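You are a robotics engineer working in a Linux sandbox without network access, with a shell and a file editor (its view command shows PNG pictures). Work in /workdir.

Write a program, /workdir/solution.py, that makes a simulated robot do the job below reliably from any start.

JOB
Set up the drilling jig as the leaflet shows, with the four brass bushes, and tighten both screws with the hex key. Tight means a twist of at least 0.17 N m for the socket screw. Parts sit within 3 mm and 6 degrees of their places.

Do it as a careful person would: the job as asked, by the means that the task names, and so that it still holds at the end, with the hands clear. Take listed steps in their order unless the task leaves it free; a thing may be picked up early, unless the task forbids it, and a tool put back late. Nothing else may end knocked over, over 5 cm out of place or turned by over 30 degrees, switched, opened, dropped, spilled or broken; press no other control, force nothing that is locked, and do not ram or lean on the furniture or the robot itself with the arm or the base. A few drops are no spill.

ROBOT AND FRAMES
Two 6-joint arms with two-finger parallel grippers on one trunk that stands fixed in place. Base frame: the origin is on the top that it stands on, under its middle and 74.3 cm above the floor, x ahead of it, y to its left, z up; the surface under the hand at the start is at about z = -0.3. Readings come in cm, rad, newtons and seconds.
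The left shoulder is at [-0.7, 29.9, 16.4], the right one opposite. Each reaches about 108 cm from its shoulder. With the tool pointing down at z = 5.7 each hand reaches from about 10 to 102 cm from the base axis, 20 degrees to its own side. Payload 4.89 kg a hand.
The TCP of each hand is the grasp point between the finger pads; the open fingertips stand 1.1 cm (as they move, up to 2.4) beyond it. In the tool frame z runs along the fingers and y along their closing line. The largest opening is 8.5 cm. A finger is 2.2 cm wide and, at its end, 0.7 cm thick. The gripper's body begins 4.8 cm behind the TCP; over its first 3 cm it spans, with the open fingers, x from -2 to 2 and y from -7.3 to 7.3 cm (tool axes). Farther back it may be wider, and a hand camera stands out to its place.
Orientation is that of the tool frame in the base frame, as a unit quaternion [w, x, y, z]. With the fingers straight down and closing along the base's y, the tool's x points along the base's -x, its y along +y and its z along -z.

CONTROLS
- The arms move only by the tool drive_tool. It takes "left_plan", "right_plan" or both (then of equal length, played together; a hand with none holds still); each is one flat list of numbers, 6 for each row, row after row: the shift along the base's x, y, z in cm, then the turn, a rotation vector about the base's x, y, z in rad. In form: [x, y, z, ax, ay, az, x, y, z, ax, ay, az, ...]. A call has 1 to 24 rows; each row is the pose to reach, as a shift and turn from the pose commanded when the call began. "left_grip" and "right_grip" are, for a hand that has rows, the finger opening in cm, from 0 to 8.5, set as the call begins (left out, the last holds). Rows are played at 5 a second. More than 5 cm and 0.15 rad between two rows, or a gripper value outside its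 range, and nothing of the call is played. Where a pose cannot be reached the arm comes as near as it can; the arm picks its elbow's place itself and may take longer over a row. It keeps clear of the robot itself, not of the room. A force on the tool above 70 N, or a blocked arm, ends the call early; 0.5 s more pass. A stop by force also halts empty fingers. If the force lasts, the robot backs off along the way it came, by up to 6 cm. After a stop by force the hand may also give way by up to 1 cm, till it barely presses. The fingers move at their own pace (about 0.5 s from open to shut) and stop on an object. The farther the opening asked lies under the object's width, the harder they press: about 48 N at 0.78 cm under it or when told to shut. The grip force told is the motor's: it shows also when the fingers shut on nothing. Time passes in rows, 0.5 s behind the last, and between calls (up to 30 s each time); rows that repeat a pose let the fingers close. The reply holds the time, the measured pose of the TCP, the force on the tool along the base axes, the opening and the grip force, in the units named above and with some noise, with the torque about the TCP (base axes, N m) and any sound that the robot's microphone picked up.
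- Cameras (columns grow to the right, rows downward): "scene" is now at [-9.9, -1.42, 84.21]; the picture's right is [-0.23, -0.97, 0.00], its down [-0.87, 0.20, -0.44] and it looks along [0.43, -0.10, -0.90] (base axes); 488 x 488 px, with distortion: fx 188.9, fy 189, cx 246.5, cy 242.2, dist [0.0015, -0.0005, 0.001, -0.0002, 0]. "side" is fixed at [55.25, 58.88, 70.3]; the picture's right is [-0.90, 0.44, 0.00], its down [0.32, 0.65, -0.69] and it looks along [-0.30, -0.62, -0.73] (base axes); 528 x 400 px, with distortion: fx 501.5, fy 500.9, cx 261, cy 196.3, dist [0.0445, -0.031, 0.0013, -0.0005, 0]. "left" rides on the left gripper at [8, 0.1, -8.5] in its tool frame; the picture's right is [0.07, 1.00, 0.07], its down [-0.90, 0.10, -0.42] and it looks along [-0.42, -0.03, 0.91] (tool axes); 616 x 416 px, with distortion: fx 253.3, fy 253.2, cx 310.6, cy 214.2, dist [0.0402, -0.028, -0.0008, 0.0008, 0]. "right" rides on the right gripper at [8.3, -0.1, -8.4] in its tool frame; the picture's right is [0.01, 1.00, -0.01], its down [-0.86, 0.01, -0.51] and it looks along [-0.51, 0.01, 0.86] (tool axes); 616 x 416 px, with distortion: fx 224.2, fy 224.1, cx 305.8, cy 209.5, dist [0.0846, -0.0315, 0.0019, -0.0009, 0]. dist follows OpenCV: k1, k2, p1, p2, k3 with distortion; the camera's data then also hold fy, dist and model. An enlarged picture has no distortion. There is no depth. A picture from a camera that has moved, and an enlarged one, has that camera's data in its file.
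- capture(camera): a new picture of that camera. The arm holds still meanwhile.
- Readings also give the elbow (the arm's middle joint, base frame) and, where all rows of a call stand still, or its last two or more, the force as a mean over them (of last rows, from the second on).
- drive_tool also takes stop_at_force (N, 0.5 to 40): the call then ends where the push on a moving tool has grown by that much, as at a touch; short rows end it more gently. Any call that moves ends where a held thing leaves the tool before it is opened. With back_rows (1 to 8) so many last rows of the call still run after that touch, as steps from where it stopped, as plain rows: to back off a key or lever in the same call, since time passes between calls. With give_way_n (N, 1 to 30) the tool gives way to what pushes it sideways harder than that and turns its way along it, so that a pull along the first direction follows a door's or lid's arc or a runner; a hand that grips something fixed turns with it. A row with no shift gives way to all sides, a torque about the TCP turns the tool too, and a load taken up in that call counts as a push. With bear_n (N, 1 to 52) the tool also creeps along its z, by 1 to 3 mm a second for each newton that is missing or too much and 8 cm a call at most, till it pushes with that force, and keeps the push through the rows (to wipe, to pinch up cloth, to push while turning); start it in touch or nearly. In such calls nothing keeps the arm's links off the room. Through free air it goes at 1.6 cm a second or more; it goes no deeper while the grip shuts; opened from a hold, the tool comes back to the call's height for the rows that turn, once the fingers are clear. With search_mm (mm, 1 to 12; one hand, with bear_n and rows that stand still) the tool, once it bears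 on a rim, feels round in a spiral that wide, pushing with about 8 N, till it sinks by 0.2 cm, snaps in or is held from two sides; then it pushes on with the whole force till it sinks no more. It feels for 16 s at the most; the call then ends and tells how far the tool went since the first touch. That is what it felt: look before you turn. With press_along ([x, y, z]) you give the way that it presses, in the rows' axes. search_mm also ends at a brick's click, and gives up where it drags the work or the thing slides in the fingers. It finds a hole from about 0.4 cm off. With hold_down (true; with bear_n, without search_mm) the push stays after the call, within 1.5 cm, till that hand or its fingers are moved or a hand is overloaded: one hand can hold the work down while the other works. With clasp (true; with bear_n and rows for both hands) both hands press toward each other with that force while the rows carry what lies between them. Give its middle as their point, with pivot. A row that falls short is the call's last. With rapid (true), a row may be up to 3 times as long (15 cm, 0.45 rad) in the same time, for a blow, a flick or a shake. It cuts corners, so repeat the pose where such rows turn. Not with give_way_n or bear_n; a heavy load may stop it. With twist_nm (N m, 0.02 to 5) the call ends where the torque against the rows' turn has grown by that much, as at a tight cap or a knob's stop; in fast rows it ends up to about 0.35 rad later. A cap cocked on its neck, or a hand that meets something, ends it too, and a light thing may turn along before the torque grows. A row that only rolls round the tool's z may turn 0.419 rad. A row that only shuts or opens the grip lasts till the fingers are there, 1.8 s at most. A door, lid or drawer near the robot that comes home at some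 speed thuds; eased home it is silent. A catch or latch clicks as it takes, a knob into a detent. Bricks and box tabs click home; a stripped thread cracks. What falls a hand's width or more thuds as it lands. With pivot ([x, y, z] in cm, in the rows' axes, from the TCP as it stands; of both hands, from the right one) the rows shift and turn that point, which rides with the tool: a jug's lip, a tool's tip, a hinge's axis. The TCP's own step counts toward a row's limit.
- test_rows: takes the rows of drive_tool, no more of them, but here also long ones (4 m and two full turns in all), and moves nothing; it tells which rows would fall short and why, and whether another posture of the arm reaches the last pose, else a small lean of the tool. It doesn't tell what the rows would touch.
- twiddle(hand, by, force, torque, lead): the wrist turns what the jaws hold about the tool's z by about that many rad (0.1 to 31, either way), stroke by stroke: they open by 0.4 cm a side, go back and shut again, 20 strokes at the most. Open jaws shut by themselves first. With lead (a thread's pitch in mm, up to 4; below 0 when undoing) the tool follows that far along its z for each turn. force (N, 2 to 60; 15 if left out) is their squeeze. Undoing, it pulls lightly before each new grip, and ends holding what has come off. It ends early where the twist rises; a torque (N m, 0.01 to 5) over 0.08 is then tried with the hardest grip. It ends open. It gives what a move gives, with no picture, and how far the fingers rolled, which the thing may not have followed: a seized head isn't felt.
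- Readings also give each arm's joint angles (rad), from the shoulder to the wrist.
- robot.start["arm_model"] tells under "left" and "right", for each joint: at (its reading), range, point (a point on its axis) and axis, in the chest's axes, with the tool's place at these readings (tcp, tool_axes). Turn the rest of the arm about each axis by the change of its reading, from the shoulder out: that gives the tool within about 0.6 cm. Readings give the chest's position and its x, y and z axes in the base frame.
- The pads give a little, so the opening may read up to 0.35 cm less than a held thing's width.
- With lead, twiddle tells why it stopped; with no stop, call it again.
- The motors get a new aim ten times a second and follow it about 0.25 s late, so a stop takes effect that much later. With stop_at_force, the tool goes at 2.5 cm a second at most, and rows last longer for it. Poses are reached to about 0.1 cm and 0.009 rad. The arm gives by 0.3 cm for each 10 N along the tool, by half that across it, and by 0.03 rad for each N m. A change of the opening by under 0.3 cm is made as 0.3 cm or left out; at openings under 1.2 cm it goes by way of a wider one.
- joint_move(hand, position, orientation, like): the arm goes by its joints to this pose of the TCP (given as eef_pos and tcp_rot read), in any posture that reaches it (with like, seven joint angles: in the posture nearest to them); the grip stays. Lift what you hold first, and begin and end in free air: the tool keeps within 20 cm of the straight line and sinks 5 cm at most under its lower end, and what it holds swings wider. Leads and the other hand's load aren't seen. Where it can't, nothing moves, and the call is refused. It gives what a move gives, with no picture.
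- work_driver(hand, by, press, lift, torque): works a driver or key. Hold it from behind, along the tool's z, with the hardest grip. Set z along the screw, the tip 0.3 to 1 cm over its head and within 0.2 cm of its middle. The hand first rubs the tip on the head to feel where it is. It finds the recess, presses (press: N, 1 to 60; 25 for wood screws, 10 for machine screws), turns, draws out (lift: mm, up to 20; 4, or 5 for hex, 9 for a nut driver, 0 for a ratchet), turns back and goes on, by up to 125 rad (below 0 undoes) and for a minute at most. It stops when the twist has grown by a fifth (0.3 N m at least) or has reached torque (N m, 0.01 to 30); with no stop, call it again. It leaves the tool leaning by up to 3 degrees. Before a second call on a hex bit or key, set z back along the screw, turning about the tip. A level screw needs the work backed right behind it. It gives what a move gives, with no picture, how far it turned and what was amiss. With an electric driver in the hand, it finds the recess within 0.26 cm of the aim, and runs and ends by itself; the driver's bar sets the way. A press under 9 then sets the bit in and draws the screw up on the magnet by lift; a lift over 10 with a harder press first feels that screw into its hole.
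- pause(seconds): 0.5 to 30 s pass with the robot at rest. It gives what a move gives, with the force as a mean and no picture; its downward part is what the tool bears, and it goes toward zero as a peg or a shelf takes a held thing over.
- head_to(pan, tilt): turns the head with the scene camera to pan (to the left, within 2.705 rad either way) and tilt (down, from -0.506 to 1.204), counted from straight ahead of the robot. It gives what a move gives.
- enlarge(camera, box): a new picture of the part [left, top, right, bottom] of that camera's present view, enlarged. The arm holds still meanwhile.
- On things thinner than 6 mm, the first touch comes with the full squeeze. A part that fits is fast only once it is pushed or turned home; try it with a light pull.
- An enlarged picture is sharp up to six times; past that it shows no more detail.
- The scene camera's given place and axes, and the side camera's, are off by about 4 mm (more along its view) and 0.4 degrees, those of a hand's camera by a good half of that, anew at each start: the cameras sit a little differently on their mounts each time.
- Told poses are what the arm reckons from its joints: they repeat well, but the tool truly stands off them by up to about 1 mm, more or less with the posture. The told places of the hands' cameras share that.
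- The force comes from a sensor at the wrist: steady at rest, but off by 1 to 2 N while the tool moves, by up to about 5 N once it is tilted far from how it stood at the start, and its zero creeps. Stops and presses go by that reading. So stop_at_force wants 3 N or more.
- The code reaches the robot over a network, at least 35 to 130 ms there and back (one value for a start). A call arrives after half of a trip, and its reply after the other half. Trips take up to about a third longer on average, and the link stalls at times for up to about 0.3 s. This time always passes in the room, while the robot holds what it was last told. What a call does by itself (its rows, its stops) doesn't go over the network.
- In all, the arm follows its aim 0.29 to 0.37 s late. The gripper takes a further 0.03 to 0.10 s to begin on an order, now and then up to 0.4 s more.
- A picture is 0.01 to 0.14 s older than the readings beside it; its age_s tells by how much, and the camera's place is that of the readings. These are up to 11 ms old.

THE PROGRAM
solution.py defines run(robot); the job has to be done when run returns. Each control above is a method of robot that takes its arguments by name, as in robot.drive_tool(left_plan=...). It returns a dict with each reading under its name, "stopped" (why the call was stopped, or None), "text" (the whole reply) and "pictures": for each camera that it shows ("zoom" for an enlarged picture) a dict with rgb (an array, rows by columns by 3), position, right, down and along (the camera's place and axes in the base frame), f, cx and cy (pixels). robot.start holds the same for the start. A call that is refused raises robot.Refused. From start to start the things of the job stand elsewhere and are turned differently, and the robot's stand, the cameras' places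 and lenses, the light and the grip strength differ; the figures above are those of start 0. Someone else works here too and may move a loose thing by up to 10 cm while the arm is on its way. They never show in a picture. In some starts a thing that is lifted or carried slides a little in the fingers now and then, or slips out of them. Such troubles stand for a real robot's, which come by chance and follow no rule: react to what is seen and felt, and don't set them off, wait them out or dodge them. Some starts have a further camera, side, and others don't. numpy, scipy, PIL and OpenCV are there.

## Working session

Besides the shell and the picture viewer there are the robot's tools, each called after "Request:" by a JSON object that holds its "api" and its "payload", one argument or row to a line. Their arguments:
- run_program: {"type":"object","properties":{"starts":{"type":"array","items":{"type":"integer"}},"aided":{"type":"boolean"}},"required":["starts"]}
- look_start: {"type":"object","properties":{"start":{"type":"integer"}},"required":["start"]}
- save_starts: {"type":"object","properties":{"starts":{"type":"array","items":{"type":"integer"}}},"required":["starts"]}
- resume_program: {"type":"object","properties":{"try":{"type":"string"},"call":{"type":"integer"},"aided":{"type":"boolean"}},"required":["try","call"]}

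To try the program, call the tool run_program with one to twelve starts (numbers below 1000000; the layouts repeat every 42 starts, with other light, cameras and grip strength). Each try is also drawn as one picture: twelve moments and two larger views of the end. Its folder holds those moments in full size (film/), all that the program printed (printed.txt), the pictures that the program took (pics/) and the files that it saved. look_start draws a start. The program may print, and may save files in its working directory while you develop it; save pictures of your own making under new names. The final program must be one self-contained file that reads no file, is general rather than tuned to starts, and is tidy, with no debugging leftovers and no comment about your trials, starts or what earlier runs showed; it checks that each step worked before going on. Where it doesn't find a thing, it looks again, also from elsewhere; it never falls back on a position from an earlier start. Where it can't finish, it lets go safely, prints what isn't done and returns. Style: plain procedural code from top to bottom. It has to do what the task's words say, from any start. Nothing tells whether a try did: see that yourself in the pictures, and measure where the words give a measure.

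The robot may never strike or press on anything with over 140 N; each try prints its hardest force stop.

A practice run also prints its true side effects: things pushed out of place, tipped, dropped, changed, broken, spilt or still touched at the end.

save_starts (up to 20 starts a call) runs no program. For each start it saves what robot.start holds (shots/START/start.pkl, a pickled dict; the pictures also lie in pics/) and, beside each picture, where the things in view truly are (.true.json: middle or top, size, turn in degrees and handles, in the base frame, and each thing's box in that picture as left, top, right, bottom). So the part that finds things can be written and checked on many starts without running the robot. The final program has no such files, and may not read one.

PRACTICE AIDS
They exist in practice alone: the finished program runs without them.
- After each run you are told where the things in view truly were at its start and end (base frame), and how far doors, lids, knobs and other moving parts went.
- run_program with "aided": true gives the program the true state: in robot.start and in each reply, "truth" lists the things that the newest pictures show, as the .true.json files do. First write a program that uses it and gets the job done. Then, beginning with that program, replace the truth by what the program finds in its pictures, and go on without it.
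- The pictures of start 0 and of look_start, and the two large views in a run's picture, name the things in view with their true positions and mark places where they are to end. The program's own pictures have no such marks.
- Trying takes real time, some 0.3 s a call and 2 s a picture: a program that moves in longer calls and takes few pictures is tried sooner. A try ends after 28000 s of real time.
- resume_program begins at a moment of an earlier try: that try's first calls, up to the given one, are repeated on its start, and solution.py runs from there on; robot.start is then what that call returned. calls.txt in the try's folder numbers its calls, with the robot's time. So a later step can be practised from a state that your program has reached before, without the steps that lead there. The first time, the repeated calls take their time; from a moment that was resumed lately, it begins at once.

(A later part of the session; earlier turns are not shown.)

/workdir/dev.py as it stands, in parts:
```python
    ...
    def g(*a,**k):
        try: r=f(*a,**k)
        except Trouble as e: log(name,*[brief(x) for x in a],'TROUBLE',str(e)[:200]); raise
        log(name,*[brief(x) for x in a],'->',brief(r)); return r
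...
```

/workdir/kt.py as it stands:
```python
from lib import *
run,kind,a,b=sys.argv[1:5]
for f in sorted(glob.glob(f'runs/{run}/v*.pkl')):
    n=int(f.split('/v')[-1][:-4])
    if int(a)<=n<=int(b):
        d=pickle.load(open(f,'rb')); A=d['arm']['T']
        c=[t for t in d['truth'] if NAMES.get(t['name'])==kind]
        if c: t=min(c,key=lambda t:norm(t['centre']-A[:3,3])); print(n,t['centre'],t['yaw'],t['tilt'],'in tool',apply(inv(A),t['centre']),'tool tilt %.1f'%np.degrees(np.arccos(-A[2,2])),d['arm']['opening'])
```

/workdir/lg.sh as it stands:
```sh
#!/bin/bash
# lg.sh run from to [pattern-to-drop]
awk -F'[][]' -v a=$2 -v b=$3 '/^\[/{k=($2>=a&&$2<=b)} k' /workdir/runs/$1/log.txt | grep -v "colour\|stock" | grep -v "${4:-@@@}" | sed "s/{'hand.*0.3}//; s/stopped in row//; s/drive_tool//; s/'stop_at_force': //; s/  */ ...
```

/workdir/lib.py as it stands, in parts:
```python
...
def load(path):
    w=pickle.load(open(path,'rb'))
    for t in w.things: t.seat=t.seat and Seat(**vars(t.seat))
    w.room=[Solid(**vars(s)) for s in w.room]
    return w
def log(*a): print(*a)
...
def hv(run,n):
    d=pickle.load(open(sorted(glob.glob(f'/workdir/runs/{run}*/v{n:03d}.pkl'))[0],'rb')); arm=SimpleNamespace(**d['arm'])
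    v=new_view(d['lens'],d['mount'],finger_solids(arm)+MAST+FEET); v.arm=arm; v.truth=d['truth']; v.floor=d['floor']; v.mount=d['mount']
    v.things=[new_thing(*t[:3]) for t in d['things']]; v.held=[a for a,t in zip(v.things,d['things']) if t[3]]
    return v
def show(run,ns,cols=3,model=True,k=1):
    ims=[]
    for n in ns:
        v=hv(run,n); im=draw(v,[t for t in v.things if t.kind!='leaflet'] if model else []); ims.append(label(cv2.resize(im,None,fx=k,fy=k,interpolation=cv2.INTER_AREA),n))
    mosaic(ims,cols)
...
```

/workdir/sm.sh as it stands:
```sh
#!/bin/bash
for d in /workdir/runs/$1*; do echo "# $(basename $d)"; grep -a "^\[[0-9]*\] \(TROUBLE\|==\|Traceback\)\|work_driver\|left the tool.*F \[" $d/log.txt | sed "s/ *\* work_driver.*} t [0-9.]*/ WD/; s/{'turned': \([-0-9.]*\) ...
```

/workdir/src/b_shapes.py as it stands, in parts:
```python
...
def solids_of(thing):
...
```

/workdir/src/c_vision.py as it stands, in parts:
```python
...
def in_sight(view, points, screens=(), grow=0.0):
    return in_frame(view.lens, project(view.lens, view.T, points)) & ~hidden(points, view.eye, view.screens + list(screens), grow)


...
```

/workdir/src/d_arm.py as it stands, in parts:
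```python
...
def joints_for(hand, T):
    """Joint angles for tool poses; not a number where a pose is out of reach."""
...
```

Request:
{"api": "run_program", "payload": {
  "starts": [2,5,7,8,10,12,14,15,16,17],
  "aided": true
}}

```text
start 2: the program ran to its end; ended at 965 s after 575 calls; force stops 0; side effects: none; picture: runs/040_start2/film.png
truly, at the start (base frame, cm): jig fence middle [34.3, -18.4, 0.4], turned -96.0 degrees; side stop middle [18.2, -29.1, 0.5], turned -150.0 degrees; bush plate middle [19.7, -7.7, 0.3], turned 16.0 degrees; brass bush middle [13.3, -65.1, 4.0], turned 1.0 degrees; brass bush middle [13.0, -69.3, 4.0], turned -48.0 degrees; brass bush middle [12.7, -73.6, 4.0], turned 49.0 degrees; brass bush middle [12.4, -77.8, 4.0], turned -102.0 degrees; socket screw middle [21.7, -40.0, 0.2], turned -147.0 degrees; socket screw middle [44.8, -56.8, 0.2], turned 109.0 degrees; hex key middle [25.3, -69.2, 6.0], turned -94.0 degrees; black bush middle [18.3, -69.7, 4.0], turned -94.0 degrees; bush holder middle [18.7, -71.9, 1.8], turned -94.0 degrees; black bush middle [18.6, -65.5, 4.0], turned -94.0 degrees; cabinet leg middle [32.3, 14.0, 5.0], turned -88.0 degrees; cabinet leg middle [23.8, 13.7, 5.0], turned -88.0 degrees; cabinet leg middle [32.0, 22.5, 5.0], turned -88.0 degrees
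truly, at the end (base frame, cm): jig fence middle [34.6, -47.7, 2.3], turned 92.0 degrees; side stop middle [26.3, -39.5, 2.4], turned 92.0 degrees; bush plate middle [33.3, -47.7, 3.7], turned -88.0 degrees; brass bush middle [31.4, -44.6, 4.4], turned 53.0 degrees; brass bush middle [31.7, -50.9, 4.4], turned 18.0 degrees; brass bush middle [31.3, -41.8, 4.4], turned 130.0 degrees; brass bush middle [31.7, -53.7, 4.4], turned -141.0 degrees; socket screw middle [34.6, -45.3, 2.9], turned -36.0 degrees; socket screw middle [34.7, -50.0, 2.9], turned -61.0 degrees
The jig is set up and both screws are tight.

start 5: the program ran to its end; ended at 942 s after 581 calls; force stops 0; side effects: none; picture: runs/040_start5/film.png
truly, at the start (base frame, cm): jig fence middle [43.4, 38.4, 0.1], turned -179.0 degrees; side stop middle [14.9, 32.5, 0.1], turned -38.0 degrees; bush plate middle [10.4, 16.6, 0.0], turned 73.0 degrees; brass bush middle [6.9, -17.4, 3.1], turned 82.0 degrees; brass bush middle [7.2, -21.0, 3.1], turned 57.0 degrees; brass bush middle [7.6, -24.7, 3.1], turned -98.0 degrees; brass bush middle [8.0, -28.4, 3.1], turned -85.0 degrees; socket screw middle [9.3, 1.0, -0.1], turned 146.0 degrees; socket screw middle [29.0, -9.3, -0.1], turned 155.0 degrees; leaflet middle [46.7, -1.4, 13.2], turned -87.0 degrees; hex key middle [17.7, -19.1, 5.0], turned -85.0 degrees; black bush middle [11.8, -20.6, 3.1], turned -85.0 degrees; black bush middle [11.5, -16.9, 3.1], turned -85.0 degrees; bush holder middle [12.5, -22.4, 1.3], turned -85.0 degrees
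truly, at the end (base frame, cm): jig fence middle [27.3, 5.8, 1.7], turned 90.0 degrees; side stop middle [20.4, 13.3, 1.8], turned 89.0 degrees; bush plate middle [26.2, 5.8, 2.9], turned -91.0 degrees; brass bush middle [24.6, 8.5, 3.5], turned 150.0 degrees; brass bush middle [24.6, 3.1, 3.5], turned 155.0 degrees; brass bush middle [24.7, 11.1, 3.5], turned 90.0 degrees; brass bush middle [24.5, 0.6, 3.5], turned 74.0 degrees; socket screw middle [27.2, 3.8, 2.3], turned -39.0 degrees; socket screw middle [27.3, 7.8, 2.3], turned -99.0 degrees
The jig is set up and both screws are tight.

start 7: the program ran to its end; ended at 999 s after 592 calls; force stops 0; side effects: none; picture: runs/040_start7/film.png
truly, at the start (base frame, cm): jig fence middle [29.0, 36.3, 0.4], turned -117.0 degrees; side stop middle [18.4, -7.3, 0.5], turned 43.0 degrees; bush plate middle [1.3, 17.9, 0.3], turned -174.0 degrees; brass bush middle [26.5, -20.2, 4.0], turned -168.0 degrees; brass bush middle [27.0, -24.5, 4.0], turned 179.0 degrees; brass bush middle [27.5, -28.7, 4.0], turned 60.0 degrees; brass bush middle [28.0, -33.0, 4.0], turned 83.0 degrees; socket screw middle [23.0, -12.7, 0.2], turned -96.0 degrees; socket screw middle [10.6, -28.8, 0.2], turned 172.0 degrees; hex key middle [39.1, -21.9, 6.1], turned -83.0 degrees; leaflet middle [54.6, -8.0, 13.3], turned -90.0 degrees; bush holder middle [33.1, -25.9, 1.8], turned -83.0 degrees; black bush middle [32.3, -23.8, 4.0], turned -83.0 degrees; black bush middle [31.8, -19.6, 4.0], turned -83.0 degrees
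truly, at the end (base frame, cm): jig fence middle [33.8, 1.9, 2.3], turned 93.0 degrees; side stop middle [25.3, 9.9, 2.4], turned -87.0 degrees; bush plate middle [32.5, 1.7, 3.7], turned -87.0 degrees; brass bush middle [30.5, 4.8, 4.4], turned -46.0 degrees; brass bush middle [30.9, -1.5, 4.4], turned -20.0 degrees; brass bush middle [30.4, 7.7, 4.4], turned -79.0 degrees; brass bush middle [31.1, -4.3, 4.4], turned -161.0 degrees; socket screw middle [34.0, -0.5, 2.9], turned 44.0 degrees; socket screw middle [33.7, 4.2, 2.9], turned 160.0 degrees
The jig is set up and both screws are tight.

start 8: the program ran to its end; ended at 943 s after 561 calls; force stops 0; side effects: none; picture: runs/040_start8/film.png
truly, at the start (base frame, cm): jig fence middle [33.4, 29.2, -0.2], turned 89.0 degrees; side stop middle [6.3, 7.7, -0.1], turned -153.0 degrees; bush plate middle [17.7, 30.9, -0.3], turned -17.0 degrees; brass bush middle [26.7, -14.5, 3.3], turned 146.0 degrees; brass bush middle [27.1, -18.7, 3.3], turned -75.0 degrees; brass bush middle [27.4, -22.9, 3.3], turned -164.0 degrees; brass bush middle [27.8, -27.1, 3.3], turned -61.0 degrees; socket screw middle [39.7, -1.6, -0.4], turned 89.0 degrees; socket screw middle [5.8, -20.9, -0.4], turned -52.0 degrees; hex key middle [39.1, -16.7, 5.4], turned -85.0 degrees; leaflet middle [52.8, -4.1, 12.4], turned -87.0 degrees; black bush middle [32.3, -18.3, 3.3], turned -85.0 degrees; bush holder middle [33.0, -20.3, 1.2], turned -85.0 degrees; black bush middle [32.0, -14.1, 3.3], turned -85.0 degrees
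truly, at the end (base frame, cm): jig fence middle [32.0, 2.0, 1.7], turned 91.0 degrees; side stop middle [24.0, 10.4, 1.8], turned 91.0 degrees; bush plate middle [30.7, 2.0, 3.1], turned -89.0 degrees; brass bush middle [28.9, 5.2, 3.8], turned -69.0 degrees; brass bush middle [29.0, -1.1, 3.8], turned 41.0 degrees; brass bush middle [28.8, 8.0, 3.8], turned 58.0 degrees; brass bush middle [29.1, -3.9, 3.8], turned 175.0 degrees; socket screw middle [32.0, 4.4, 2.3], turned 17.0 degrees; socket screw middle [32.1, -0.3, 2.3], turned 85.0 degrees
The jig is set up and both screws are tight.

start 10: the program ran to its end; ended at 919 s after 561 calls; force stops 0; side effects: none; picture: runs/040_start10/film.png
truly, at the start (base frame, cm): jig fence middle [16.4, 26.3, 0.5], turned -174.0 degrees; side stop middle [8.9, 16.5, 0.6], turned 132.0 degrees; bush plate middle [30.8, 26.3, 0.4], turned 79.0 degrees; brass bush middle [24.9, -15.5, 3.6], turned 40.0 degrees; brass bush middle [23.6, -19.1, 3.6], turned -82.0 degrees; brass bush middle [22.3, -22.6, 3.6], turned -146.0 degrees; brass bush middle [21.0, -26.1, 3.6], turned -91.0 degrees; socket screw middle [24.6, -37.1, 0.3], turned 42.0 degrees; socket screw middle [2.9, -15.5, 0.3], turned -139.0 degrees; leaflet middle [52.0, -5.1, 14.1], turned -83.0 degrees; hex key middle [34.1, -21.9, 5.5], turned -110.0 degrees; black bush middle [29.3, -17.1, 3.6], turned -110.0 degrees; black bush middle [28.0, -20.7, 3.6], turned -110.0 degrees; bush holder middle [27.8, -22.6, 1.7], turned -110.0 degrees
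truly, at the end (base frame, cm): jig fence middle [29.2, 3.3, 2.2], turned -86.0 degrees; side stop middle [21.7, 10.4, 2.3], turned 93.0 degrees; bush plate middle [28.1, 3.3, 3.4], turned -87.0 degrees; brass bush middle [26.4, 6.0, 4.0], turned 169.0 degrees; brass bush middle [26.7, 0.4, 4.0], turned 76.0 degrees; brass bush middle [26.2, 8.5, 4.0], turned 72.0 degrees; brass bush middle [26.9, -2.1, 4.0], turned -23.0 degrees; socket screw middle [29.1, 5.4, 2.7], turned -100.0 degrees; socket screw middle [29.4, 1.3, 2.7], turned -74.0 degrees
The jig is set up and both screws are tight.

start 12: the program ran to its end; ended at 1708 s after 862 calls; force stops 0; side effects: none; picture: runs/040_start12/film.png
truly, at the start (base frame, cm): jig fence middle [19.2, 33.6, 0.2], turned -135.0 degrees; side stop middle [20.9, 13.6, 0.3], turned -94.0 degrees; bush plate middle [43.9, 20.5, 0.1], turned 80.0 degrees; brass bush middle [21.2, -26.5, 3.6], turned 146.0 degrees; brass bush middle [21.0, -30.6, 3.6], turned -13.0 degrees; brass bush middle [20.9, -34.6, 3.6], turned -155.0 degrees; brass bush middle [20.7, -38.6, 3.6], turned -49.0 degrees; socket screw middle [20.4, -10.4, 0.0], turned 124.0 degrees; socket screw middle [39.1, -14.5, 0.0], turned 105.0 degrees; leaflet middle [56.8, -7.2, 12.6], turned -93.0 degrees; hex key middle [32.7, -30.1, 5.6], turned -93.0 degrees; black bush middle [26.1, -30.8, 3.6], turned -93.0 degrees; black bush middle [26.2, -26.8, 3.6], turned -93.0 degrees; bush holder middle [26.5, -32.8, 1.5], turned -93.0 degrees
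truly, at the end (base frame, cm): jig fence middle [34.4, -3.6, 2.0], turned 86.0 degrees; side stop middle [27.5, 5.0, 2.1], turned -95.0 degrees; bush plate middle [33.1, -3.5, 3.3], turned -94.0 degrees; brass bush middle [31.7, -0.4, 4.0], turned 145.0 degrees; brass bush middle [31.2, -6.3, 4.0], turned 89.0 degrees; brass bush middle [31.9, 2.3, 4.0], turned 23.0 degrees; brass bush middle [31.0, -9.1, 4.0], turned -126.0 degrees; socket screw middle [34.2, -5.8, 2.6], turned 149.0 degrees; socket screw middle [34.5, -1.4, 2.6], turned 15.0 degrees
The jig is set up and both screws are tight.

start 14: the program ran to its end; ended at 955 s after 573 calls; force stops 0; side effects: none; picture: runs/040_start14/film.png
truly, at the start (base frame, cm): jig fence middle [38.9, 22.8, 0.2], turned -81.0 degrees; side stop middle [14.6, 8.7, 0.3], turned -112.0 degrees; bush plate middle [24.3, 36.1, 0.1], turned 87.0 degrees; brass bush middle [28.0, -24.0, 3.7], turned -123.0 degrees; brass bush middle [27.7, -28.2, 3.7], turned -139.0 degrees; brass bush middle [27.4, -32.4, 3.7], turned -97.0 degrees; brass bush middle [27.0, -36.6, 3.7], turned 119.0 degrees; socket screw middle [46.6, -17.0, 0.0], turned -114.0 degrees; socket screw middle [43.6, -8.3, 0.0], turned -9.0 degrees; leaflet middle [57.1, 10.6, 13.6], turned -84.0 degrees; hex key middle [39.8, -28.1, 5.8], turned -95.0 degrees; black bush middle [33.3, -24.4, 3.7], turned -95.0 degrees; black bush middle [32.9, -28.6, 3.7], turned -95.0 degrees; bush holder middle [33.3, -30.8, 1.6], turned -95.0 degrees
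truly, at the end (base frame, cm): jig fence middle [36.6, 0.5, 2.1], turned -86.0 degrees; side stop middle [28.1, 8.2, 2.2], turned 94.0 degrees; bush plate middle [35.3, 0.4, 3.5], turned -86.0 degrees; brass bush middle [33.3, 3.3, 4.2], turned -39.0 degrees; brass bush middle [33.8, -2.9, 4.2], turned -101.0 degrees; brass bush middle [33.0, 6.2, 4.2], turned 166.0 degrees; brass bush middle [34.0, -5.7, 4.2], turned -142.0 degrees; socket screw middle [36.8, -1.9, 2.7], turned -19.0 degrees; socket screw middle [36.4, 2.7, 2.7], turned 142.0 degrees
The jig is set up and both screws are tight.

start 15: the program ran to its end; ended at 1111 s after 676 calls; force stops 0; side effects: none; picture: runs/040_start15/film.png
truly, at the start (base frame, cm): jig fence middle [36.7, 32.9, 0.4], turned -20.0 degrees; side stop middle [39.1, 14.3, 0.5], turned 40.0 degrees; bush plate middle [8.0, 23.7, 0.3], turned 92.0 degrees; brass bush middle [28.8, -18.9, 3.8], turned -12.0 degrees; brass bush middle [27.3, -22.7, 3.8], turned 145.0 degrees; brass bush middle [25.7, -26.5, 3.8], turned -44.0 degrees; brass bush middle [24.2, -30.3, 3.8], turned 69.0 degrees; socket screw middle [16.7, -12.0, 0.2], turned 131.0 degrees; socket screw middle [38.2, -5.1, 0.2], turned -79.0 degrees; hex key middle [38.5, -26.2, 5.8], turned -112.0 degrees; leaflet middle [56.0, -6.0, 12.2], turned -87.0 degrees; black bush middle [33.6, -20.9, 3.8], turned -112.0 degrees; black bush middle [32.0, -24.6, 3.8], turned -112.0 degrees; bush holder middle [31.7, -26.7, 1.7], turned -112.0 degrees
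truly, at the end (base frame, cm): jig fence middle [34.1, 0.7, 2.2], turned -88.0 degrees; side stop middle [26.2, 8.7, 2.4], turned 92.0 degrees; bush plate middle [32.9, 0.7, 3.6], turned -88.0 degrees; brass bush middle [31.1, 3.7, 4.2], turned -32.0 degrees; brass bush middle [31.3, -2.4, 4.2], turned 94.0 degrees; brass bush middle [31.0, 6.4, 4.2], turned -34.0 degrees; brass bush middle [31.4, -5.2, 4.2], turned 138.0 degrees; socket screw middle [34.0, 3.0, 2.9], turned -124.0 degrees; socket screw middle [34.2, -1.5, 2.9], turned -56.0 degrees
The jig is set up and both screws are tight.

start 16: the program ran to its end; ended at 1106 s after 496 calls; force stops 0; side effects: none; picture: runs/040_start16/film.png
truly, at the start (base frame, cm): jig fence middle [17.2, 25.8, 0.4], turned -3.0 degrees; side stop middle [22.2, 8.1, 0.5], turned -46.0 degrees; bush plate middle [52.0, 21.8, 0.3], turned 92.0 degrees; brass bush middle [31.5, -26.3, 3.5], turned -63.0 degrees; brass bush middle [31.8, -30.0, 3.5], turned -20.0 degrees; brass bush middle [32.0, -33.7, 3.5], turned -28.0 degrees; brass bush middle [32.3, -37.4, 3.5], turned 39.0 degrees; socket screw middle [40.9, -5.7, 0.2], turned 180.0 degrees; socket screw middle [22.8, -25.7, 0.2], turned 154.0 degrees; leaflet middle [60.4, -14.8, 12.8], turned -81.0 degrees; hex key middle [42.4, -28.4, 5.3], turned -86.0 degrees; black bush middle [36.4, -29.7, 3.5], turned -86.0 degrees; bush holder middle [37.0, -31.5, 1.6], turned -86.0 degrees; black bush middle [36.1, -26.0, 3.5], turned -86.0 degrees
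truly, at the end (base frame, cm): jig fence middle [37.6, -8.4, 2.1], turned 96.0 degrees; side stop middle [29.9, -1.7, 2.2], turned -84.0 degrees; bush plate middle [36.5, -8.5, 3.3], turned -84.0 degrees; brass bush middle [31.5, -26.3, 3.5], turned -63.0 degrees; brass bush middle [31.8, -30.0, 3.5], turned -20.0 degrees; brass bush middle [32.0, -33.7, 3.5], turned -28.0 degrees; brass bush middle [32.3, -37.4, 3.5], turned 39.0 degrees; socket screw middle [40.9, -5.7, 0.2], turned 180.0 degrees; socket screw middle [37.4, -6.4, 2.9], turned -33.0 degrees
Not done: screws, tightening, key back in its holder, bushes (there is no way to grasp the screw).

start 17: the program ran to its end; ended at 997 s after 610 calls; force stops 0; side effects: none; picture: runs/040_start17/film.png
truly, at the start (base frame, cm): jig fence middle [42.0, -3.8, -0.2], turned 169.0 degrees; side stop middle [34.9, -16.1, -0.1], turned -96.0 degrees; bush plate middle [17.6, -10.4, -0.3], turned 131.0 degrees; brass bush middle [19.1, -55.9, 3.3], turned -173.0 degrees; brass bush middle [20.4, -59.9, 3.3], turned -55.0 degrees; brass bush middle [21.7, -63.9, 3.3], turned 59.0 degrees; brass bush middle [22.9, -67.9, 3.3], turned -86.0 degrees; socket screw middle [25.3, -33.3, -0.4], turned -170.0 degrees; socket screw middle [21.9, -43.1, -0.4], turned -122.0 degrees; hex key middle [31.6, -55.2, 5.3], turned -72.0 degrees; black bush middle [25.4, -58.3, 3.3], turned -72.0 degrees; bush holder middle [26.5, -60.1, 1.1], turned -72.0 degrees; black bush middle [24.1, -54.3, 3.3], turned -72.0 degrees; leaflet middle [59.6, -31.5, 12.4], turned -85.0 degrees; cabinet leg middle [31.8, 28.4, 5.0], turned -83.0 degrees; cabinet leg middle [22.3, 27.3, 5.0], turned -83.0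 degrees
truly, at the end (base frame, cm): jig fence middle [38.4, -32.5, 1.7], turned 97.0 degrees; side stop middle [29.5, -25.0, 1.8], turned -83.0 degrees; bush plate middle [37.1, -32.5, 3.0], turned -83.0 degrees; brass bush middle [35.0, -29.6, 3.7], turned -170.0 degrees; brass bush middle [35.7, -35.8, 3.7], turned 23.0 degrees; brass bush middle [34.7, -26.8, 3.7], turned -174.0 degrees; brass bush middle [36.1, -38.7, 3.7], turned -68.0 degrees; socket screw middle [38.7, -34.7, 2.3], turned -34.0 degrees; socket screw middle [38.1, -30.1, 2.3], turned 109.0 degrees
The jig is set up and both screws are tight.
```

```bash
cd /workdir; sed -i 's/| cut -c1-1100; echo/| sed "s#[0-9]*: \\(bush\\|stop\\|free_hand\\|park\\|get_bearings\\);##g" | cut -c1-1100; echo/' sm.sh; ./sm.sh 040; W=200 ./lg.sh 040_start16 150 330 "measure_grip\|install\|free_hand\|^\[[0-9]*\] TROUBLE\| off \|look_at\|forget\|find" | sed 's/tilt 84.2//g; s/s1.00//g; s/\[<screw[^>]*>\]//' | head -30
```

```text
# 040_start10
47: fence;107: plate;136: screw;232: screw;265: tighten;297: WD 12.409;326: WD TIGHT 5.725;335: tighten;358: WD 8.57;387: WD TIGHT 4.922;396: put_key_back;541: check_over;

# 040_start12
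45: fence;108: plate;119: ! the plate lies badly in the fingers;160: screw;202: SLIP;202: ! the held thing left the tool; the commanded pose is;240: screw;305: tighten;339: WD NOREC 0.0;366: WD NOREC 0.0;393: WD NOREC 0.0;420: WD NOREC 0.0;445: WD NOREC 0.0;472: WD NOREC 0.0;499: WD NOREC 0.0;526: WD NOREC 0.0;528: ! the screw does not come tight;591: WD 7.173;612: WD TIGHT 7.191;620: tighten;641: WD 12.113;662: WD 1.937;683: WD TIGHT 0.052;692: put_key_back;842: check_over;

# 040_start14
45: fence;107: plate;168: screw;209: screw;271: tighten;303: WD NOREC 1.414;326: WD 9.983;351: WD TIGHT 4.067;360: tighten;381: WD 10.018;406: WD TIGHT 5.498;415: put_key_back;553: check_over;

# 040_start15
45: fence;112: plate;144: ! the right camera's pictures don't agree;202: screw;241: ! the screw is not seen in its place;305: screw;361: tighten;395: WD 10.385;416: WD NOREC 6.301;437: WD TIGHT 0.035;445: tighten;470: WD 10.873;491: WD 3.159;512: WD TIGHT 0.297;520: put_key_back;656: check_over;

# 040_start16
51: fence;111: plate;121: ! the fingers missed the plate;162: ! the left camera's pictures don't agree;220: screw;253: screw;317: ! no screw is to be seen;395: ! no screw is to be seen;423: ! there is no way to grasp the screw;430: ! there is no way to grasp the screw;437: ! there is no way to grasp the screw;444: ! there is no way to grasp the screw;451: ! the screw is not where it was seen;463: ! there is no way to grasp the screw;470: ! there is no way to grasp the screw;477: ! there is no way to grasp the screw;484: ! there is no way to grasp the screw;491: ! there is no way to grasp the screw;

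# 040_start17
52: fence;110: plate;141: screw;174: screw;180: ! the screw is not where it was seen;310: tighten;310: ! no clear way for the arm;349: WD 7.819;374: WD TIGHT 5.358;384: tighten;405: WD 8.378;430: WD TIGHT 3.456;440: put_key_back;590: check_over;

# 040_start2
56: fence;148: plate;179: screw;237: screw;301: tighten;333: WD 11.24;354: WD TIGHT 4.904;364: tighten;387: WD 11.397;408: WD TIGHT 7.697;417: put_key_back;555: check_over;

# 040_start5
45: fence;85: ! the fingers met something beside the fence;164: plate;195: screw;228: screw;287: tighten;325: WD 8.762;350: WD TIGHT 4.677;359: tighten;382: WD 9.634;407: WD TIGHT 6.912;417: put_key_back;561: check_over;

# 040_start7
45: fence;87: ! the fingers missed the fence;122: SLIP;131: ! the fence is not in the fingers;169: plate;196: screw;229: screw;283: tighten;315: WD 8.046;340: WD TIGHT 8.709;350: tighten;371: WD 4.363;396: WD 4.363;421: WD TIGHT 0.035;428: put_key_back;572: check_over;

# 040_start8
49: fence;109: plate;136: screw;152: ! the fingers met something beside the screw;210: screw;245: tighten;279: WD 4.887;304: WD 11.729;329: WD TIGHT 0.035;338: tighten;361: WD 11.205;386: WD TIGHT 8.901;396: put_key_back;541: check_over;

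[162] cal <jig [32.88 -8.88 0.62] yaw -83.8 tilt 0.0 m0.40 s0.51> 0.9325 [-0.37 -0.04 0.02 -0.1 0.33 0.13]
[162] pick <plate [61.46 19.69 0.33] yaw 94.4 tilt 0.0 m1.00 > [seat(jig,[36.56 -8.52 3.27])] TROUBLE the left camera's pictures don't agree
[163] grasp <plate [61.46 19.69 0.33] yaw 94.4 tilt 0.0 m1.00 > plan(left 0.31 0.39 zin[ 0. 0. -1.])
[189] cal <jig [33.82 -8.76 0.62] yaw -83.7 tilt 0.0 m0.77 s0.56> 0.9325 [-0.07 0.07 0.22 -0.01 -0.11 -0.28]
[194] inspect <plate [61.49 19.75 0.34] yaw 94.5 tilt 0.0 m0.91 > 0.31
[200] pick <plate [61.5 19.73 4.32] yaw 94.5 tilt 0.2 m1.00 > [seat(jig,[36.62 -8.45 3.32])] -> left
[216] * {6} t 336.6 12 (left hand): touch {} [36.62, -8.53, 5.04] F [0.5, -0.4, -2.0] M [0.05, 0.07, 0.03] 5.21
[216] gap 0.011338098606625824
[216] gap end 0.011338098606625824
[220] confirm <plate [36.61 -8.45 3.32] yaw -83.4 tilt 0.0 m0.88 s0.89> [ 0.06 -0. -0.02 0. 0. 0. ]
[220] put left seat(jig,[36.55 -8.45 3.35]) -> None
[223] examine <screw [ 22.86 -25.58 0.23] yaw -96.9  m0.47 > -> <screw [ 22.86 -25.58 0.23] yaw -96.9  m0.47 >
[223] grasp <screw [ 22.86 -25.58 0.23] yaw -96.9  m0.47 > plan(left 0.89 3.03 zin[ 0.85 -0. -0.52])
[228] inspect <screw [ 22.86 -25.63 0.23] yaw -96.9  m0.50 > 0.22
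[232] * {4} t 356.4 5 (left hand): touch {} [22.62, -27.66, 2.44] F [0.3, 0.1, -0.1] M [0.09, 0.02, 0.05] 2.68
[232] deeper -0.17001579811602996
[235] pick <screw [ 22.82 -25.59 4.21] yaw -96.9 tilt 84.1 m0.47 > [seat(plate,[37.48 -6.28 4.26])] -> left
[249] * {6} t 379.1 12 (left hand): touch {} [38.69, -7.84, 6.11] F [0.4, 1.7, -0.7] M [0.02, 0.1, 0.28] 1.2
[249] gap -0.13301519962095387
[249] gap end -0.13301519962095387
[253] confirm <screw [37.59 -6.4 3.07] yaw -83.7 tilt 0.0 m0.67 s0.64> [ 0.03 -0.04 0.01 0. 0. 0. ]
[253] put left seat(plate,[37.56 -6.35 3.07]) -> None
[317] examine <screw [5.53 0.9 0.23] yaw -86.2  m0.39 > TROUBLE the screw is not where it was seen
[317] search_by_hand screw 14 TROUBLE no screw is to be seen
```

```bash
cd /workdir && python3 - <<'E'
from lib import *
L=[]
for f in sorted(glob.glob('runs/040_start16/v*.pkl')):
    n=int(f.split('/v')[-1][:-4])
    if 253<n<435:
        v=hv('040_start16',n); p=np.array([[40.9,-5.7,.3]])
        if in_sight(v,p,[s for t in v.things if t.kind!='screw' for s in solids_of(t)])[0]: L.append(n)
print(L); show('040_start16',L[:9],3,True,.7)
E
W=200 ./lg.sh 040_start16 253 430 "measure_grip\|install\|free_hand\|^\[[0-9]*\] TROUBLE\| off \|look_at\|forget\|> \[\]" | sed 's/tilt 84.2//g; s/s1.00//g; s/screw//g' | cut -c1-130 | tail -32
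```

```text
[256, 270, 344, 384, 416, 417, 420, 423, 427, 430, 434]
[270] find  [38.56 -3.69 0.25] [26 26] -> [< [32.04 2.95 0.23] yaw 9.6  m0.49 s0.87>]
[313] find  [11.95 0.52 0.25] [26 26] -> [< [5.43 0.69 0.23] yaw 86.1  m0.51 >]
[314] find  [5.43 0.69 0.23] [3 3] -> [< [5.53 0.9 0.23] yaw -86.2  m0.39 >]
[317] examine < [5.53 0.9 0.23] yaw -86.2  m0.39 > TROUBLE the  is not where it was seen
[317] search_by_hand  14 TROUBLE no  is to be seen
[326] find  [ 11.85 -54.91 0.25] [26 26] -> [< [ 16.17 -49.37 0.23] yaw -107.0  m0.45 >]
[334] find  [10.68 1.38 0.25] [26 26] -> [< [5.35 0.73 0.23] yaw 88.5  m0.46 > < [1.5 5.24 0.23] yaw 168.2  m0.36 > < [-6.85 3.51 
[349] find  [ 3.66 -20.1 0.25] [26 26] -> [< [-5.35 -9.62 0.23] yaw 106.8  m0.27 >]
[371] find  [ 22.93 -55. 0.25] [26 26] -> [< [ 0.39 -57.32 0.23] yaw -85.6  m0.85 > < [ 0.07 -53.47 0.23] yaw 94.9  m0.66 >]
[378] find  [28.68 23.75 0.25] [26 26] -> [< [31.91 29.85 0.23] yaw 101.5  m0.52 >]
[394] find  [ 3.11 -8.78 0.25] [26 26] -> [< [5.4 0.65 0.23] yaw 98.7  m0.45 >]
[395] search_by_hand  14 TROUBLE no  is to be seen
[407] find  [ 11.78 -55.26 0.25] [26 26] -> [< [ -0.07 -53.41 0.23] yaw 92.4  m0.60 >]
[408] find  [ -0.07 -53.41 0.23] [3 3] -> [< [ -0.05 -53.42 0.23] yaw 93.6  m0.41 >]
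[411] examine < [ -0.05 -53.42 0.23] yaw 93.6  m0.41 > TROUBLE the  is not where it was seen
[416] find  [40.1 -0.91 0.25] [26 26] -> [< [41.03 -5.75 0.23] yaw 74.8  m0.55 >]
[417] find  [41.03 -5.75 0.23] [3 3] -> [< [40.89 -5.73 0.23] yaw 70.3  m0.61 s0.98>]
[420] find  [40.89 -5.73 0.23] [3 3] [< [40.89 -5.73 0.23] yaw 70.3  m0.61 s0.98>] -> [< [40.98 -5.76 0.23] yaw 73.9  m0.42 >]
[420] examine < [40.98 -5.76 0.23] yaw 73.9  m0.61 s0.98> -> < [40.98 -5.76 0.23] yaw 73.9  m0.61 s0.98>
[420] search_by_hand  14 -> < [40.98 -5.76 0.23] yaw 73.9  m0.61 s0.98>
[423] find  [40.98 -5.76 0.23] [3 3] [< [40.98 -5.76 0.23] yaw 73.9  m0.61 s0.98>] -> [< [40.9 -5.72 0.23] yaw 70.1  m0.73 >]
[423] examine < [40.9 -5.72 0.23] yaw 70.1  m0.61 s0.98> -> < [40.9 -5.72 0.23] yaw 70.1  m0.61 s0.98>
[423] halfway_seat < [40.9 -5.72 0.23] yaw 70.1  m0.61 s0.98> [seat(plate,[ 38.02 -10.43 4.28])] inf -> None
[423] grasp < [40.9 -5.72 0.23] yaw 70.1  m0.61 s0.98> None
[423] pick < [40.9 -5.72 0.23] yaw 70.1  m0.61 s0.98> [seat(plate,[ 38.02 -10.43 4.28])] TROUBLE there is no way to grasp the 
[427] find  [40.9 -5.72 0.23] [3 3] [< [40.9 -5.72 0.23] yaw 70.1  m0.61 s0.98>] -> [< [40.86 -5.72 0.23] yaw 70.0  m0.70 >]
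[427] examine < [40.86 -5.72 0.23] yaw 70.0  m0.61 s0.98> -> < [40.86 -5.72 0.23] yaw 70.0  m0.61 s0.98>
[430] find  [40.86 -5.72 0.23] [3 3] [< [40.86 -5.72 0.23] yaw 70.0  m0.61 s0.98>] -> [< [40.91 -5.78 0.23] yaw 71.6  m0.50 >]
[430] examine < [40.91 -5.78 0.23] yaw 71.6  m0.61 s0.98> -> < [40.91 -5.78 0.23] yaw 71.6  m0.61 s0.98>
[430] halfway_seat < [40.91 -5.78 0.23] yaw 71.6  m0.61 s0.98> [seat(plate,[ 38.02 -10.43 4.28])] inf -> None
[430] grasp < [40.91 -5.78 0.23] yaw 71.6  m0.61 s0.98> None
[430] pick < [40.91 -5.78 0.23] yaw 71.6  m0.61 s0.98> [seat(plate,[ 38.02 -10.43 4.28])] TROUBLE there is no way to grasp the 
```

View /workdir/pics/a.png

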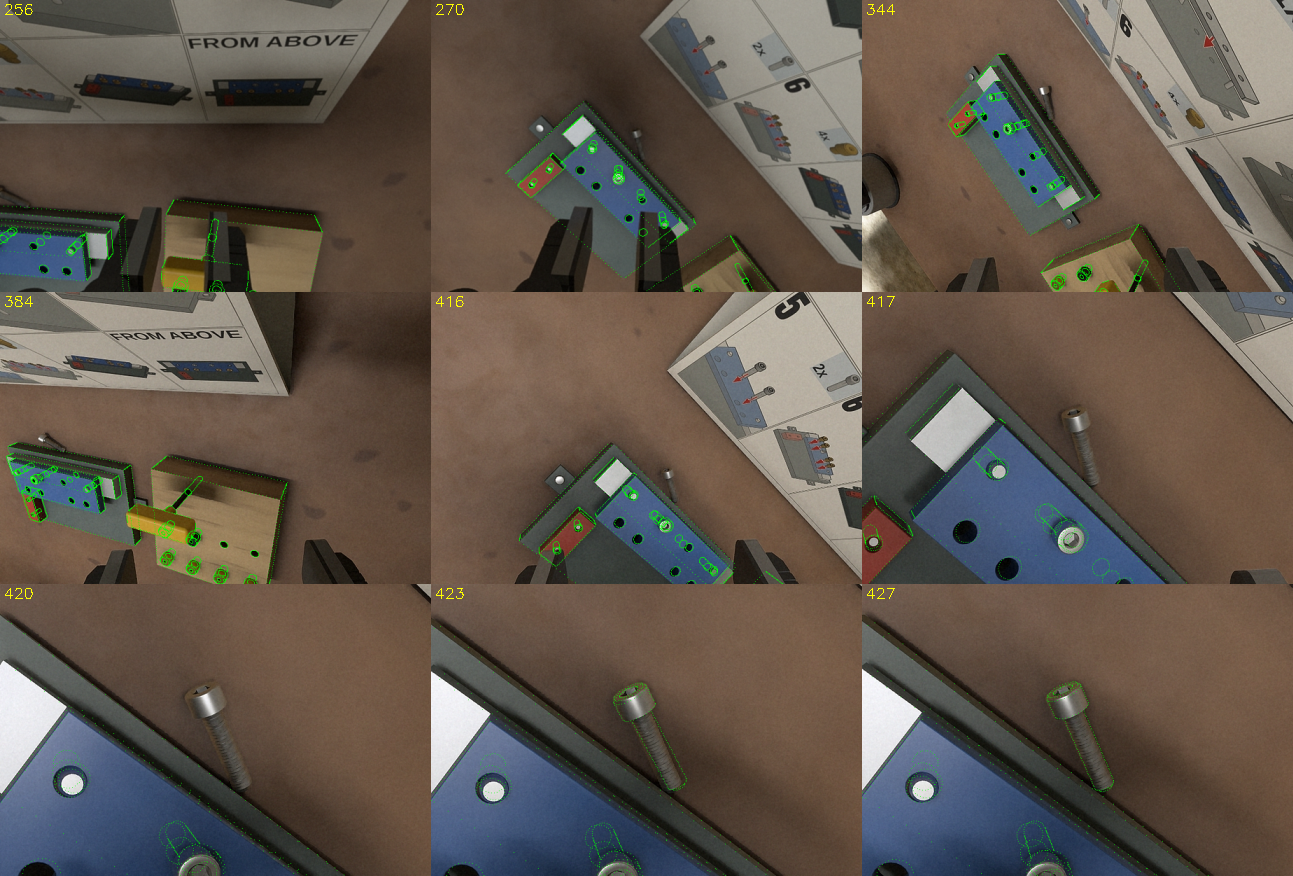

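```bash
cd /workdir && W=230 ./lg.sh 040_start12 305 400 "measure_grip\|install\|free_hand\|^\[[0-9]*\] TROUBLE\|look_at\|forget\|> \[\]" | head -30; grep -a "cal\|sight\|tip " runs/040_start12/log.txt | sed 's/  */ /g' | tr '\n' ';'; python3 kt.py 040_start12 key 325 340; python3 kt.py 040_start12 screw 338 338;  python3 - <<'E'
from lib import *
print([int(f[-7:-4]) for f in sorted(glob.glob('runs/040_start12/v3[0-4]*.pkl'))])
E
```

```text
[305] confirm <screw [34.08 -5.79 3.08] yaw -94.0 tilt 0.0 m0.63 s0.58> [-0.05 -0.03 0.02 0. 0. 0. ]
[305] put left seat(plate,[34.13 -5.75 3.06]) -> None
[305] == tighten
[305] grasp <key [ 32.62 -30.01 5.55] yaw -92.6 tilt 0.0> plan(left 0.22 0.23 zin[ 0. 0. -1.])
[312] inspect <key [ 32.65 -30.11 5.56] yaw -92.6 tilt 0.2 m0.92 s0.80> 0.47
[318] pick <key [ 32.71 -30.11 13.18] yaw -92.6 tilt 0.2> [seat(plate,[34.44 -1.33 10.32])] -> left
[330] sight [np.int64(97), np.int64(96), np.int64(96)]
[333] off [ 0.07 -0.05 -2.18 -0.11 -0.05 -0. ] <plate [33.13 -3.5 3.37] yaw -94.4 tilt 0.0 m0.96 s0.85>
[336] off [ 0.06 -0.05 -1.03 -0.05 -0.05 -0. ] <plate [33.12 -3.52 3.36] yaw -94.4 tilt 0.0 m0.94 s0.85>
[338] tip [-0.06 -0.01 8.88] [0.4 0.14]
[339] * work_driver t 519.1 the bit has found no recess {'turned': 0.0} [34.04, -1.29, 14.35] F [-0.2, -0.6, 0.4] M [0.1, -0.02, 0.01] 7.24
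[341] depth 0.5379581500290023 False
[357] sight [np.int64(101), np.int64(100), np.int64(100)]
[360] off [ 0.02 0. -2.14 -0.1 0.28 0. ] <plate [33.14 -3.51 3.35] yaw -94.4 tilt 0.0 m0.95 s0.85>
[363] off [-0.06 0.03 -0.97 -0.1 -0.17 -0. ] <plate [33.13 -3.5 3.35] yaw -94.4 tilt 0.0 m0.94 s0.85>
[365] tip [-0.06 0. 9.15] [ 0.4 -0.04]
[366] * work_driver t 606.0 the bit has found no recess {'turned': 0.0} [34.0, -1.6, 14.79] F [0.1, -0.3, -0.6] M [0.02, 0.02, 0.01] 7.24
[368] depth 0.5812721144462749 False
[384] sight [np.int64(96), np.int64(96), np.int64(96)]
[387] off [ 0.02 -0.04 -2.13 0.28 0.15 -0. ] <plate [33.12 -3.5 3.33] yaw -94.4 tilt 0.0 m0.95 s0.85>
[390] off [-0.01 0.03 -1.03 -0.18 0.17 -0. ] <plate [33.12 -3.49 3.36] yaw -94.4 tilt 0.0 m0.97 s0.84>
[392] tip [-0.14 0.02 9.49] [ 0.86 -0.3 ]
[393] * work_driver t 695.1 the bit has found no recess {'turned': 0.0} [34.01, -1.52, 14.78] F [-0.1, 0.2, 0.0] M [-0.01, 0.01, 0.01] 7.24
[395] depth 0.5206952596763692 False
[41] cal <jig [30.1 -3.32 0.38] yaw -94.4 tilt 0.0 m0.80 s0.92> 1.0085 [-0.19 -0.01 -0.09 -0.07 -0.02 -0.18];[275] cal <plate [33.12 -3.49 3.33] yaw -94.3 tilt 0.0 m0.93 s0.89> 1.0085 [-0.24 -0.04 0.03 0.11 -0.17 -0.07];[330] sight [np.int64(97), np.int64(96), np.int64(96)];[338] tip [-0.06 -0.01 8.88] [0.4 0.14];[357] sight [np.int64(101), np.int64(100), np.int64(100)];[365] tip [-0.06 0. 9.15] [ 0.4 -0.04];[384] sight [np.int64(96), np.int64(96), np.int64(96)];[392] tip [-0.14 0.02 9.49] [ 0.86 -0.3 ];[411] sight [np.int64(100), np.int64(101), np.int64(102)];[419] tip [-0.12 0.05 9.54] [ 0.74 -0.17];[436] sight [np.int64(99), np.int64(100), np.int64(99)];[444] tip [-0.15 0.04 9.92] [ 0.86 -0.23];[463] sight [np.int64(100), np.int64(101), np.int64(103)];[471] tip [-0.13 0.04 9.9 ] [ 0.74 -0.08];[490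] sight [np.int64(99), np.int64(98), np.int64(98)];[498] tip [-0.17 0.04 9.9 ] [ 0.97 -0. ];[517] sight [np.int64(101), np.int64(101), np.int64(102)];[525] tip [-0.15 0.04 9.9 ] [ 0.86 -0.04];[546] sight [np.int64(101), np.int64(101), np.int64(167)];[582] sight [np.int64(96), np.int64(97), np.int64(97)];[590] tip [-0.08 0.02 8.98] [0.52 0.01];[603] sight [np.int64(100), np.int64(101), np.int64(101)];[611] tip [-0.06 0. 8.97] [0.41 0. ];[632] sight [np.int64(99), np.int64(99), np.int64(98)];[640] tip [-0.08 0.07 9.22] [ 0.52 -0.32];[653] sight [np.int64(100), np.int64(97), np.int64(99)];[661] tip [-0.11 0. 9.7 ] [ 0.64 -0.08];[674] sight [np.int64(98), np.int64(101), np.int64(99)];[682] tip [-0.13 0.04 9.71] [ 0.75 -0.16];[709] sight [np.int64(101), np.int64(100), np.int64(173)];327 [34.5, 0.0, 14.8] -94.0 0 in tool [-0.02 -0.03  3.34] tool tilt 0.2 7.21
330 [34.5, -1.3, 14.9] -94.0 0 in tool [ 0.04 -0.04  3.27] tool tilt 0.2 7.21
333 [34.5, -1.3, 12.4] -94.0 0 in tool [ 0.04 -0.04  3.33] tool tilt 0.4 7.21
336 [34.5, -1.3, 11.3] -94.0 0 in tool [ 0.04 -0.05  3.29] tool tilt 0.4 7.21
[305, 311, 312, 318, 321, 324, 327, 330, 333, 336, 341, 348]
```

```bash
cd /workdir && cat > wd.py <<'E'
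from lib import *
import re
for run in sorted(glob.glob(f'runs/{sys.argv[1]}*')):
    ns=sorted(int(f.split('/v')[-1][:-4]) for f in glob.glob(run+'/v*.pkl')); tip=None; out=[]
    for l in open(run+'/log.txt'):
        if ' tip ' in l: tip=l.split('tip')[1].split(']')[0].split()[-1]
        if 'work_driver' in l:
            n=int(l[1:l.index(']')]); a=pickle.load(open(f'{run}/v{max(m for m in ns if m<n):03d}.pkl','rb')); b=pickle.load(open(f'{run}/v{min(m for m in ns if m>n):03d}.pkl','rb'))
            A=a['arm']['T']; B=b['arm']['T']; g=lambda d,k:min([t for t in d['truth'] if t['name']==k],key=lambda t:norm(t['centre'][:2]-A[:2,3]),default=dict(centre=[0,0,0],yaw=0,tilt=0))
            s,k=g(a,'socket screw'),g(a,'hex key'); e=np.array(eval(re.search(r'\} (\[.*?\]) F',l).group(1)))
            print(run[9:],n,a['arm']['hand'][0],'q6 %.1f'%joints_for(a['arm']['hand'],A)[0,5],'tip',tip,'k-s',np.subtract(k['centre'],s['centre'])[:2],'sz',s['centre'][2],'tilt',s['tilt'],'dyaw',int((k['yaw']-s['yaw'])%60),'end',(e-s['centre'])[:2],'NOREC' if 'recess' in l else 'TIGHT' if 'twist' in l else '',re.search(r"turned': ([-0-9.]*)",l).group(1))
E
python3 wd.py 040_start1 | sed 's/0\././g; s/  */ /g; s/start//'; grep -a work_driver runs/040_start12/calls.txt | head -3 | cut -c1-300
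```

```text
10 297 r q6 -2.3 tip 8.56 k-s [. .] sz 3.1 tilt 0 dyaw 54 end [-.11 .05] 12.409
10 326 r q6 -2.3 tip 8.55 k-s [. .] sz 2.9 tilt 0 dyaw 4 end [-.07 .04] TIGHT 5.725
10 358 r q6 -2.4 tip 8.57 k-s [-.1 . ] sz 3.1 tilt 0 dyaw 31 end [-.15 .01] 8.57
10 387 r q6 -2.4 tip 8.55 k-s [-.1 . ] sz 2.9 tilt 0 dyaw 12 end [-.11 -.01] TIGHT 4.922
12 339 l q6 -2.5 tip 8.88 k-s [. .1] sz 3.0 tilt 0 dyaw 26 end [-.46 .11] NOREC .0
12 366 l q6 -2.5 tip 9.15 k-s [.1 . ] sz 3.0 tilt 0 dyaw 23 end [-.5 -.2] NOREC .0
12 393 l q6 -2.5 tip 9.49 k-s [. .] sz 3.0 tilt 0 dyaw 23 end [-.49 -.12] NOREC .0
12 420 l q6 -2.5 tip 9.54 k-s [. .] sz 3.0 tilt 0 dyaw 23 end [.05 . ] NOREC .0
12 445 l q6 -2.5 tip 9.92 k-s [.1 .1] sz 3.0 tilt 0 dyaw 23 end [-.46 -.08] NOREC .0
12 472 l q6 -2.5 tip 9.9 k-s [. .] sz 3.0 tilt 0 dyaw 32 end [-.47 -.08] NOREC .0
12 499 l q6 -2.5 tip 9.9 k-s [-.1 . ] sz 3.0 tilt 0 dyaw 45 end [-.37 -.19] NOREC .0
12 526 l q6 -2.5 tip 9.9 k-s [. .] sz 3.0 tilt 0 dyaw 45 end [-.17 .06] NOREC .0
12 591 l q6 -2.5 tip 8.98 k-s [. .1] sz 3.0 tilt 0 dyaw 45 end [-.08 . ] 7.173
12 612 l q6 -2.5 tip 8.97 k-s [.1 . ] sz 2.9 tilt 0 dyaw 30 end [-.01 . ] TIGHT 7.191
12 641 l q6 -2.4 tip 9.22 k-s [. .1] sz 3.0 tilt 0 dyaw 9 end [-.1 -.01] 12.113
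12 662 l q6 -2.3 tip 9.7 k-s [. .] sz 2.8 tilt 0 dyaw 30 end [-.12 -.04] 1.937
12 683 l q6 -2.5 tip 9.71 k-s [. .] sz 2.6 tilt 0 dyaw 29 end [-.04 -.02] TIGHT .052
14 303 r q6 .6 tip 9.18 k-s [. .] sz 3.1 tilt 0 dyaw 58 end [.26 .05] NOREC 1.414
14 326 r q6 .6 tip 9.19 k-s [. .] sz 3.1 tilt 0 dyaw 25 end [ .14 -.05] 9.983
14 351 r q6 .6 tip 9.2 k-s [. .1] sz 2.8 tilt 0 dyaw 15 end [.16 .03] TIGHT 4.067
14 381 r q6 .6 tip 9.18 k-s [-.1 . ] sz 3.1 tilt 0 dyaw 36 end [ .08 -.11] 1.018
14 406 r q6 .6 tip 9.21 k-s [-.1 . ] sz 2.9 tilt 0 dyaw 15 end [ .07 -.09] TIGHT 5.498
15 395 l q6 -2.4 tip 9.01 k-s [.1 . ] sz 3.3 tilt 0 dyaw 21 end [-.12 -.15] 1.385
15 416 l q6 -2.3 tip 9.01 k-s [. .] sz 3.1 tilt 0 dyaw 30 end [-.11 -.04] NOREC 6.301
15 437 l q6 -2.4 tip 9.03 k-s [. .] sz 2.9 tilt 0 dyaw 29 end [-.14 -.1 ] TIGHT .035
15 470 l q6 -2.4 tip 9.05 k-s [.1 . ] sz 3.3 tilt 0 dyaw 13 end [-.16 -.06] 1.873
15 491 l q6 -2.3 tip 9.03 k-s [. .1] sz 3.1 tilt 0 dyaw 59 end [-.15 -.11] 3.159
15 512 l q6 -2.4 tip 9.03 k-s [. .] sz 2.9 tilt 0 dyaw 29 end [-.14 -.1 ] TIGHT .297
17 349 r q6 -.2 tip 9.4 k-s [ . -.1] sz 2.6 tilt 0 dyaw 44 end [.03 . ] 7.819
17 374 r q6 -.2 tip 1.09 k-s [. .] sz 2.4 tilt 0 dyaw 0 end [-.02 -.02] TIGHT 5.358
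17 405 r q6 -.3 tip 1.1 k-s [-.1 . ] sz 2.6 tilt 0 dyaw 1 end [-.06 -.03] 8.378
17 430 r q6 -.3 tip 1.14 k-s [-.1 . ] sz 2.4 tilt 0 dyaw 4 end [-.06 -.04] TIGHT 3.456
339 519.1 s work_driver
366 606.0 s work_driver
393 695.1 s work_driver
```

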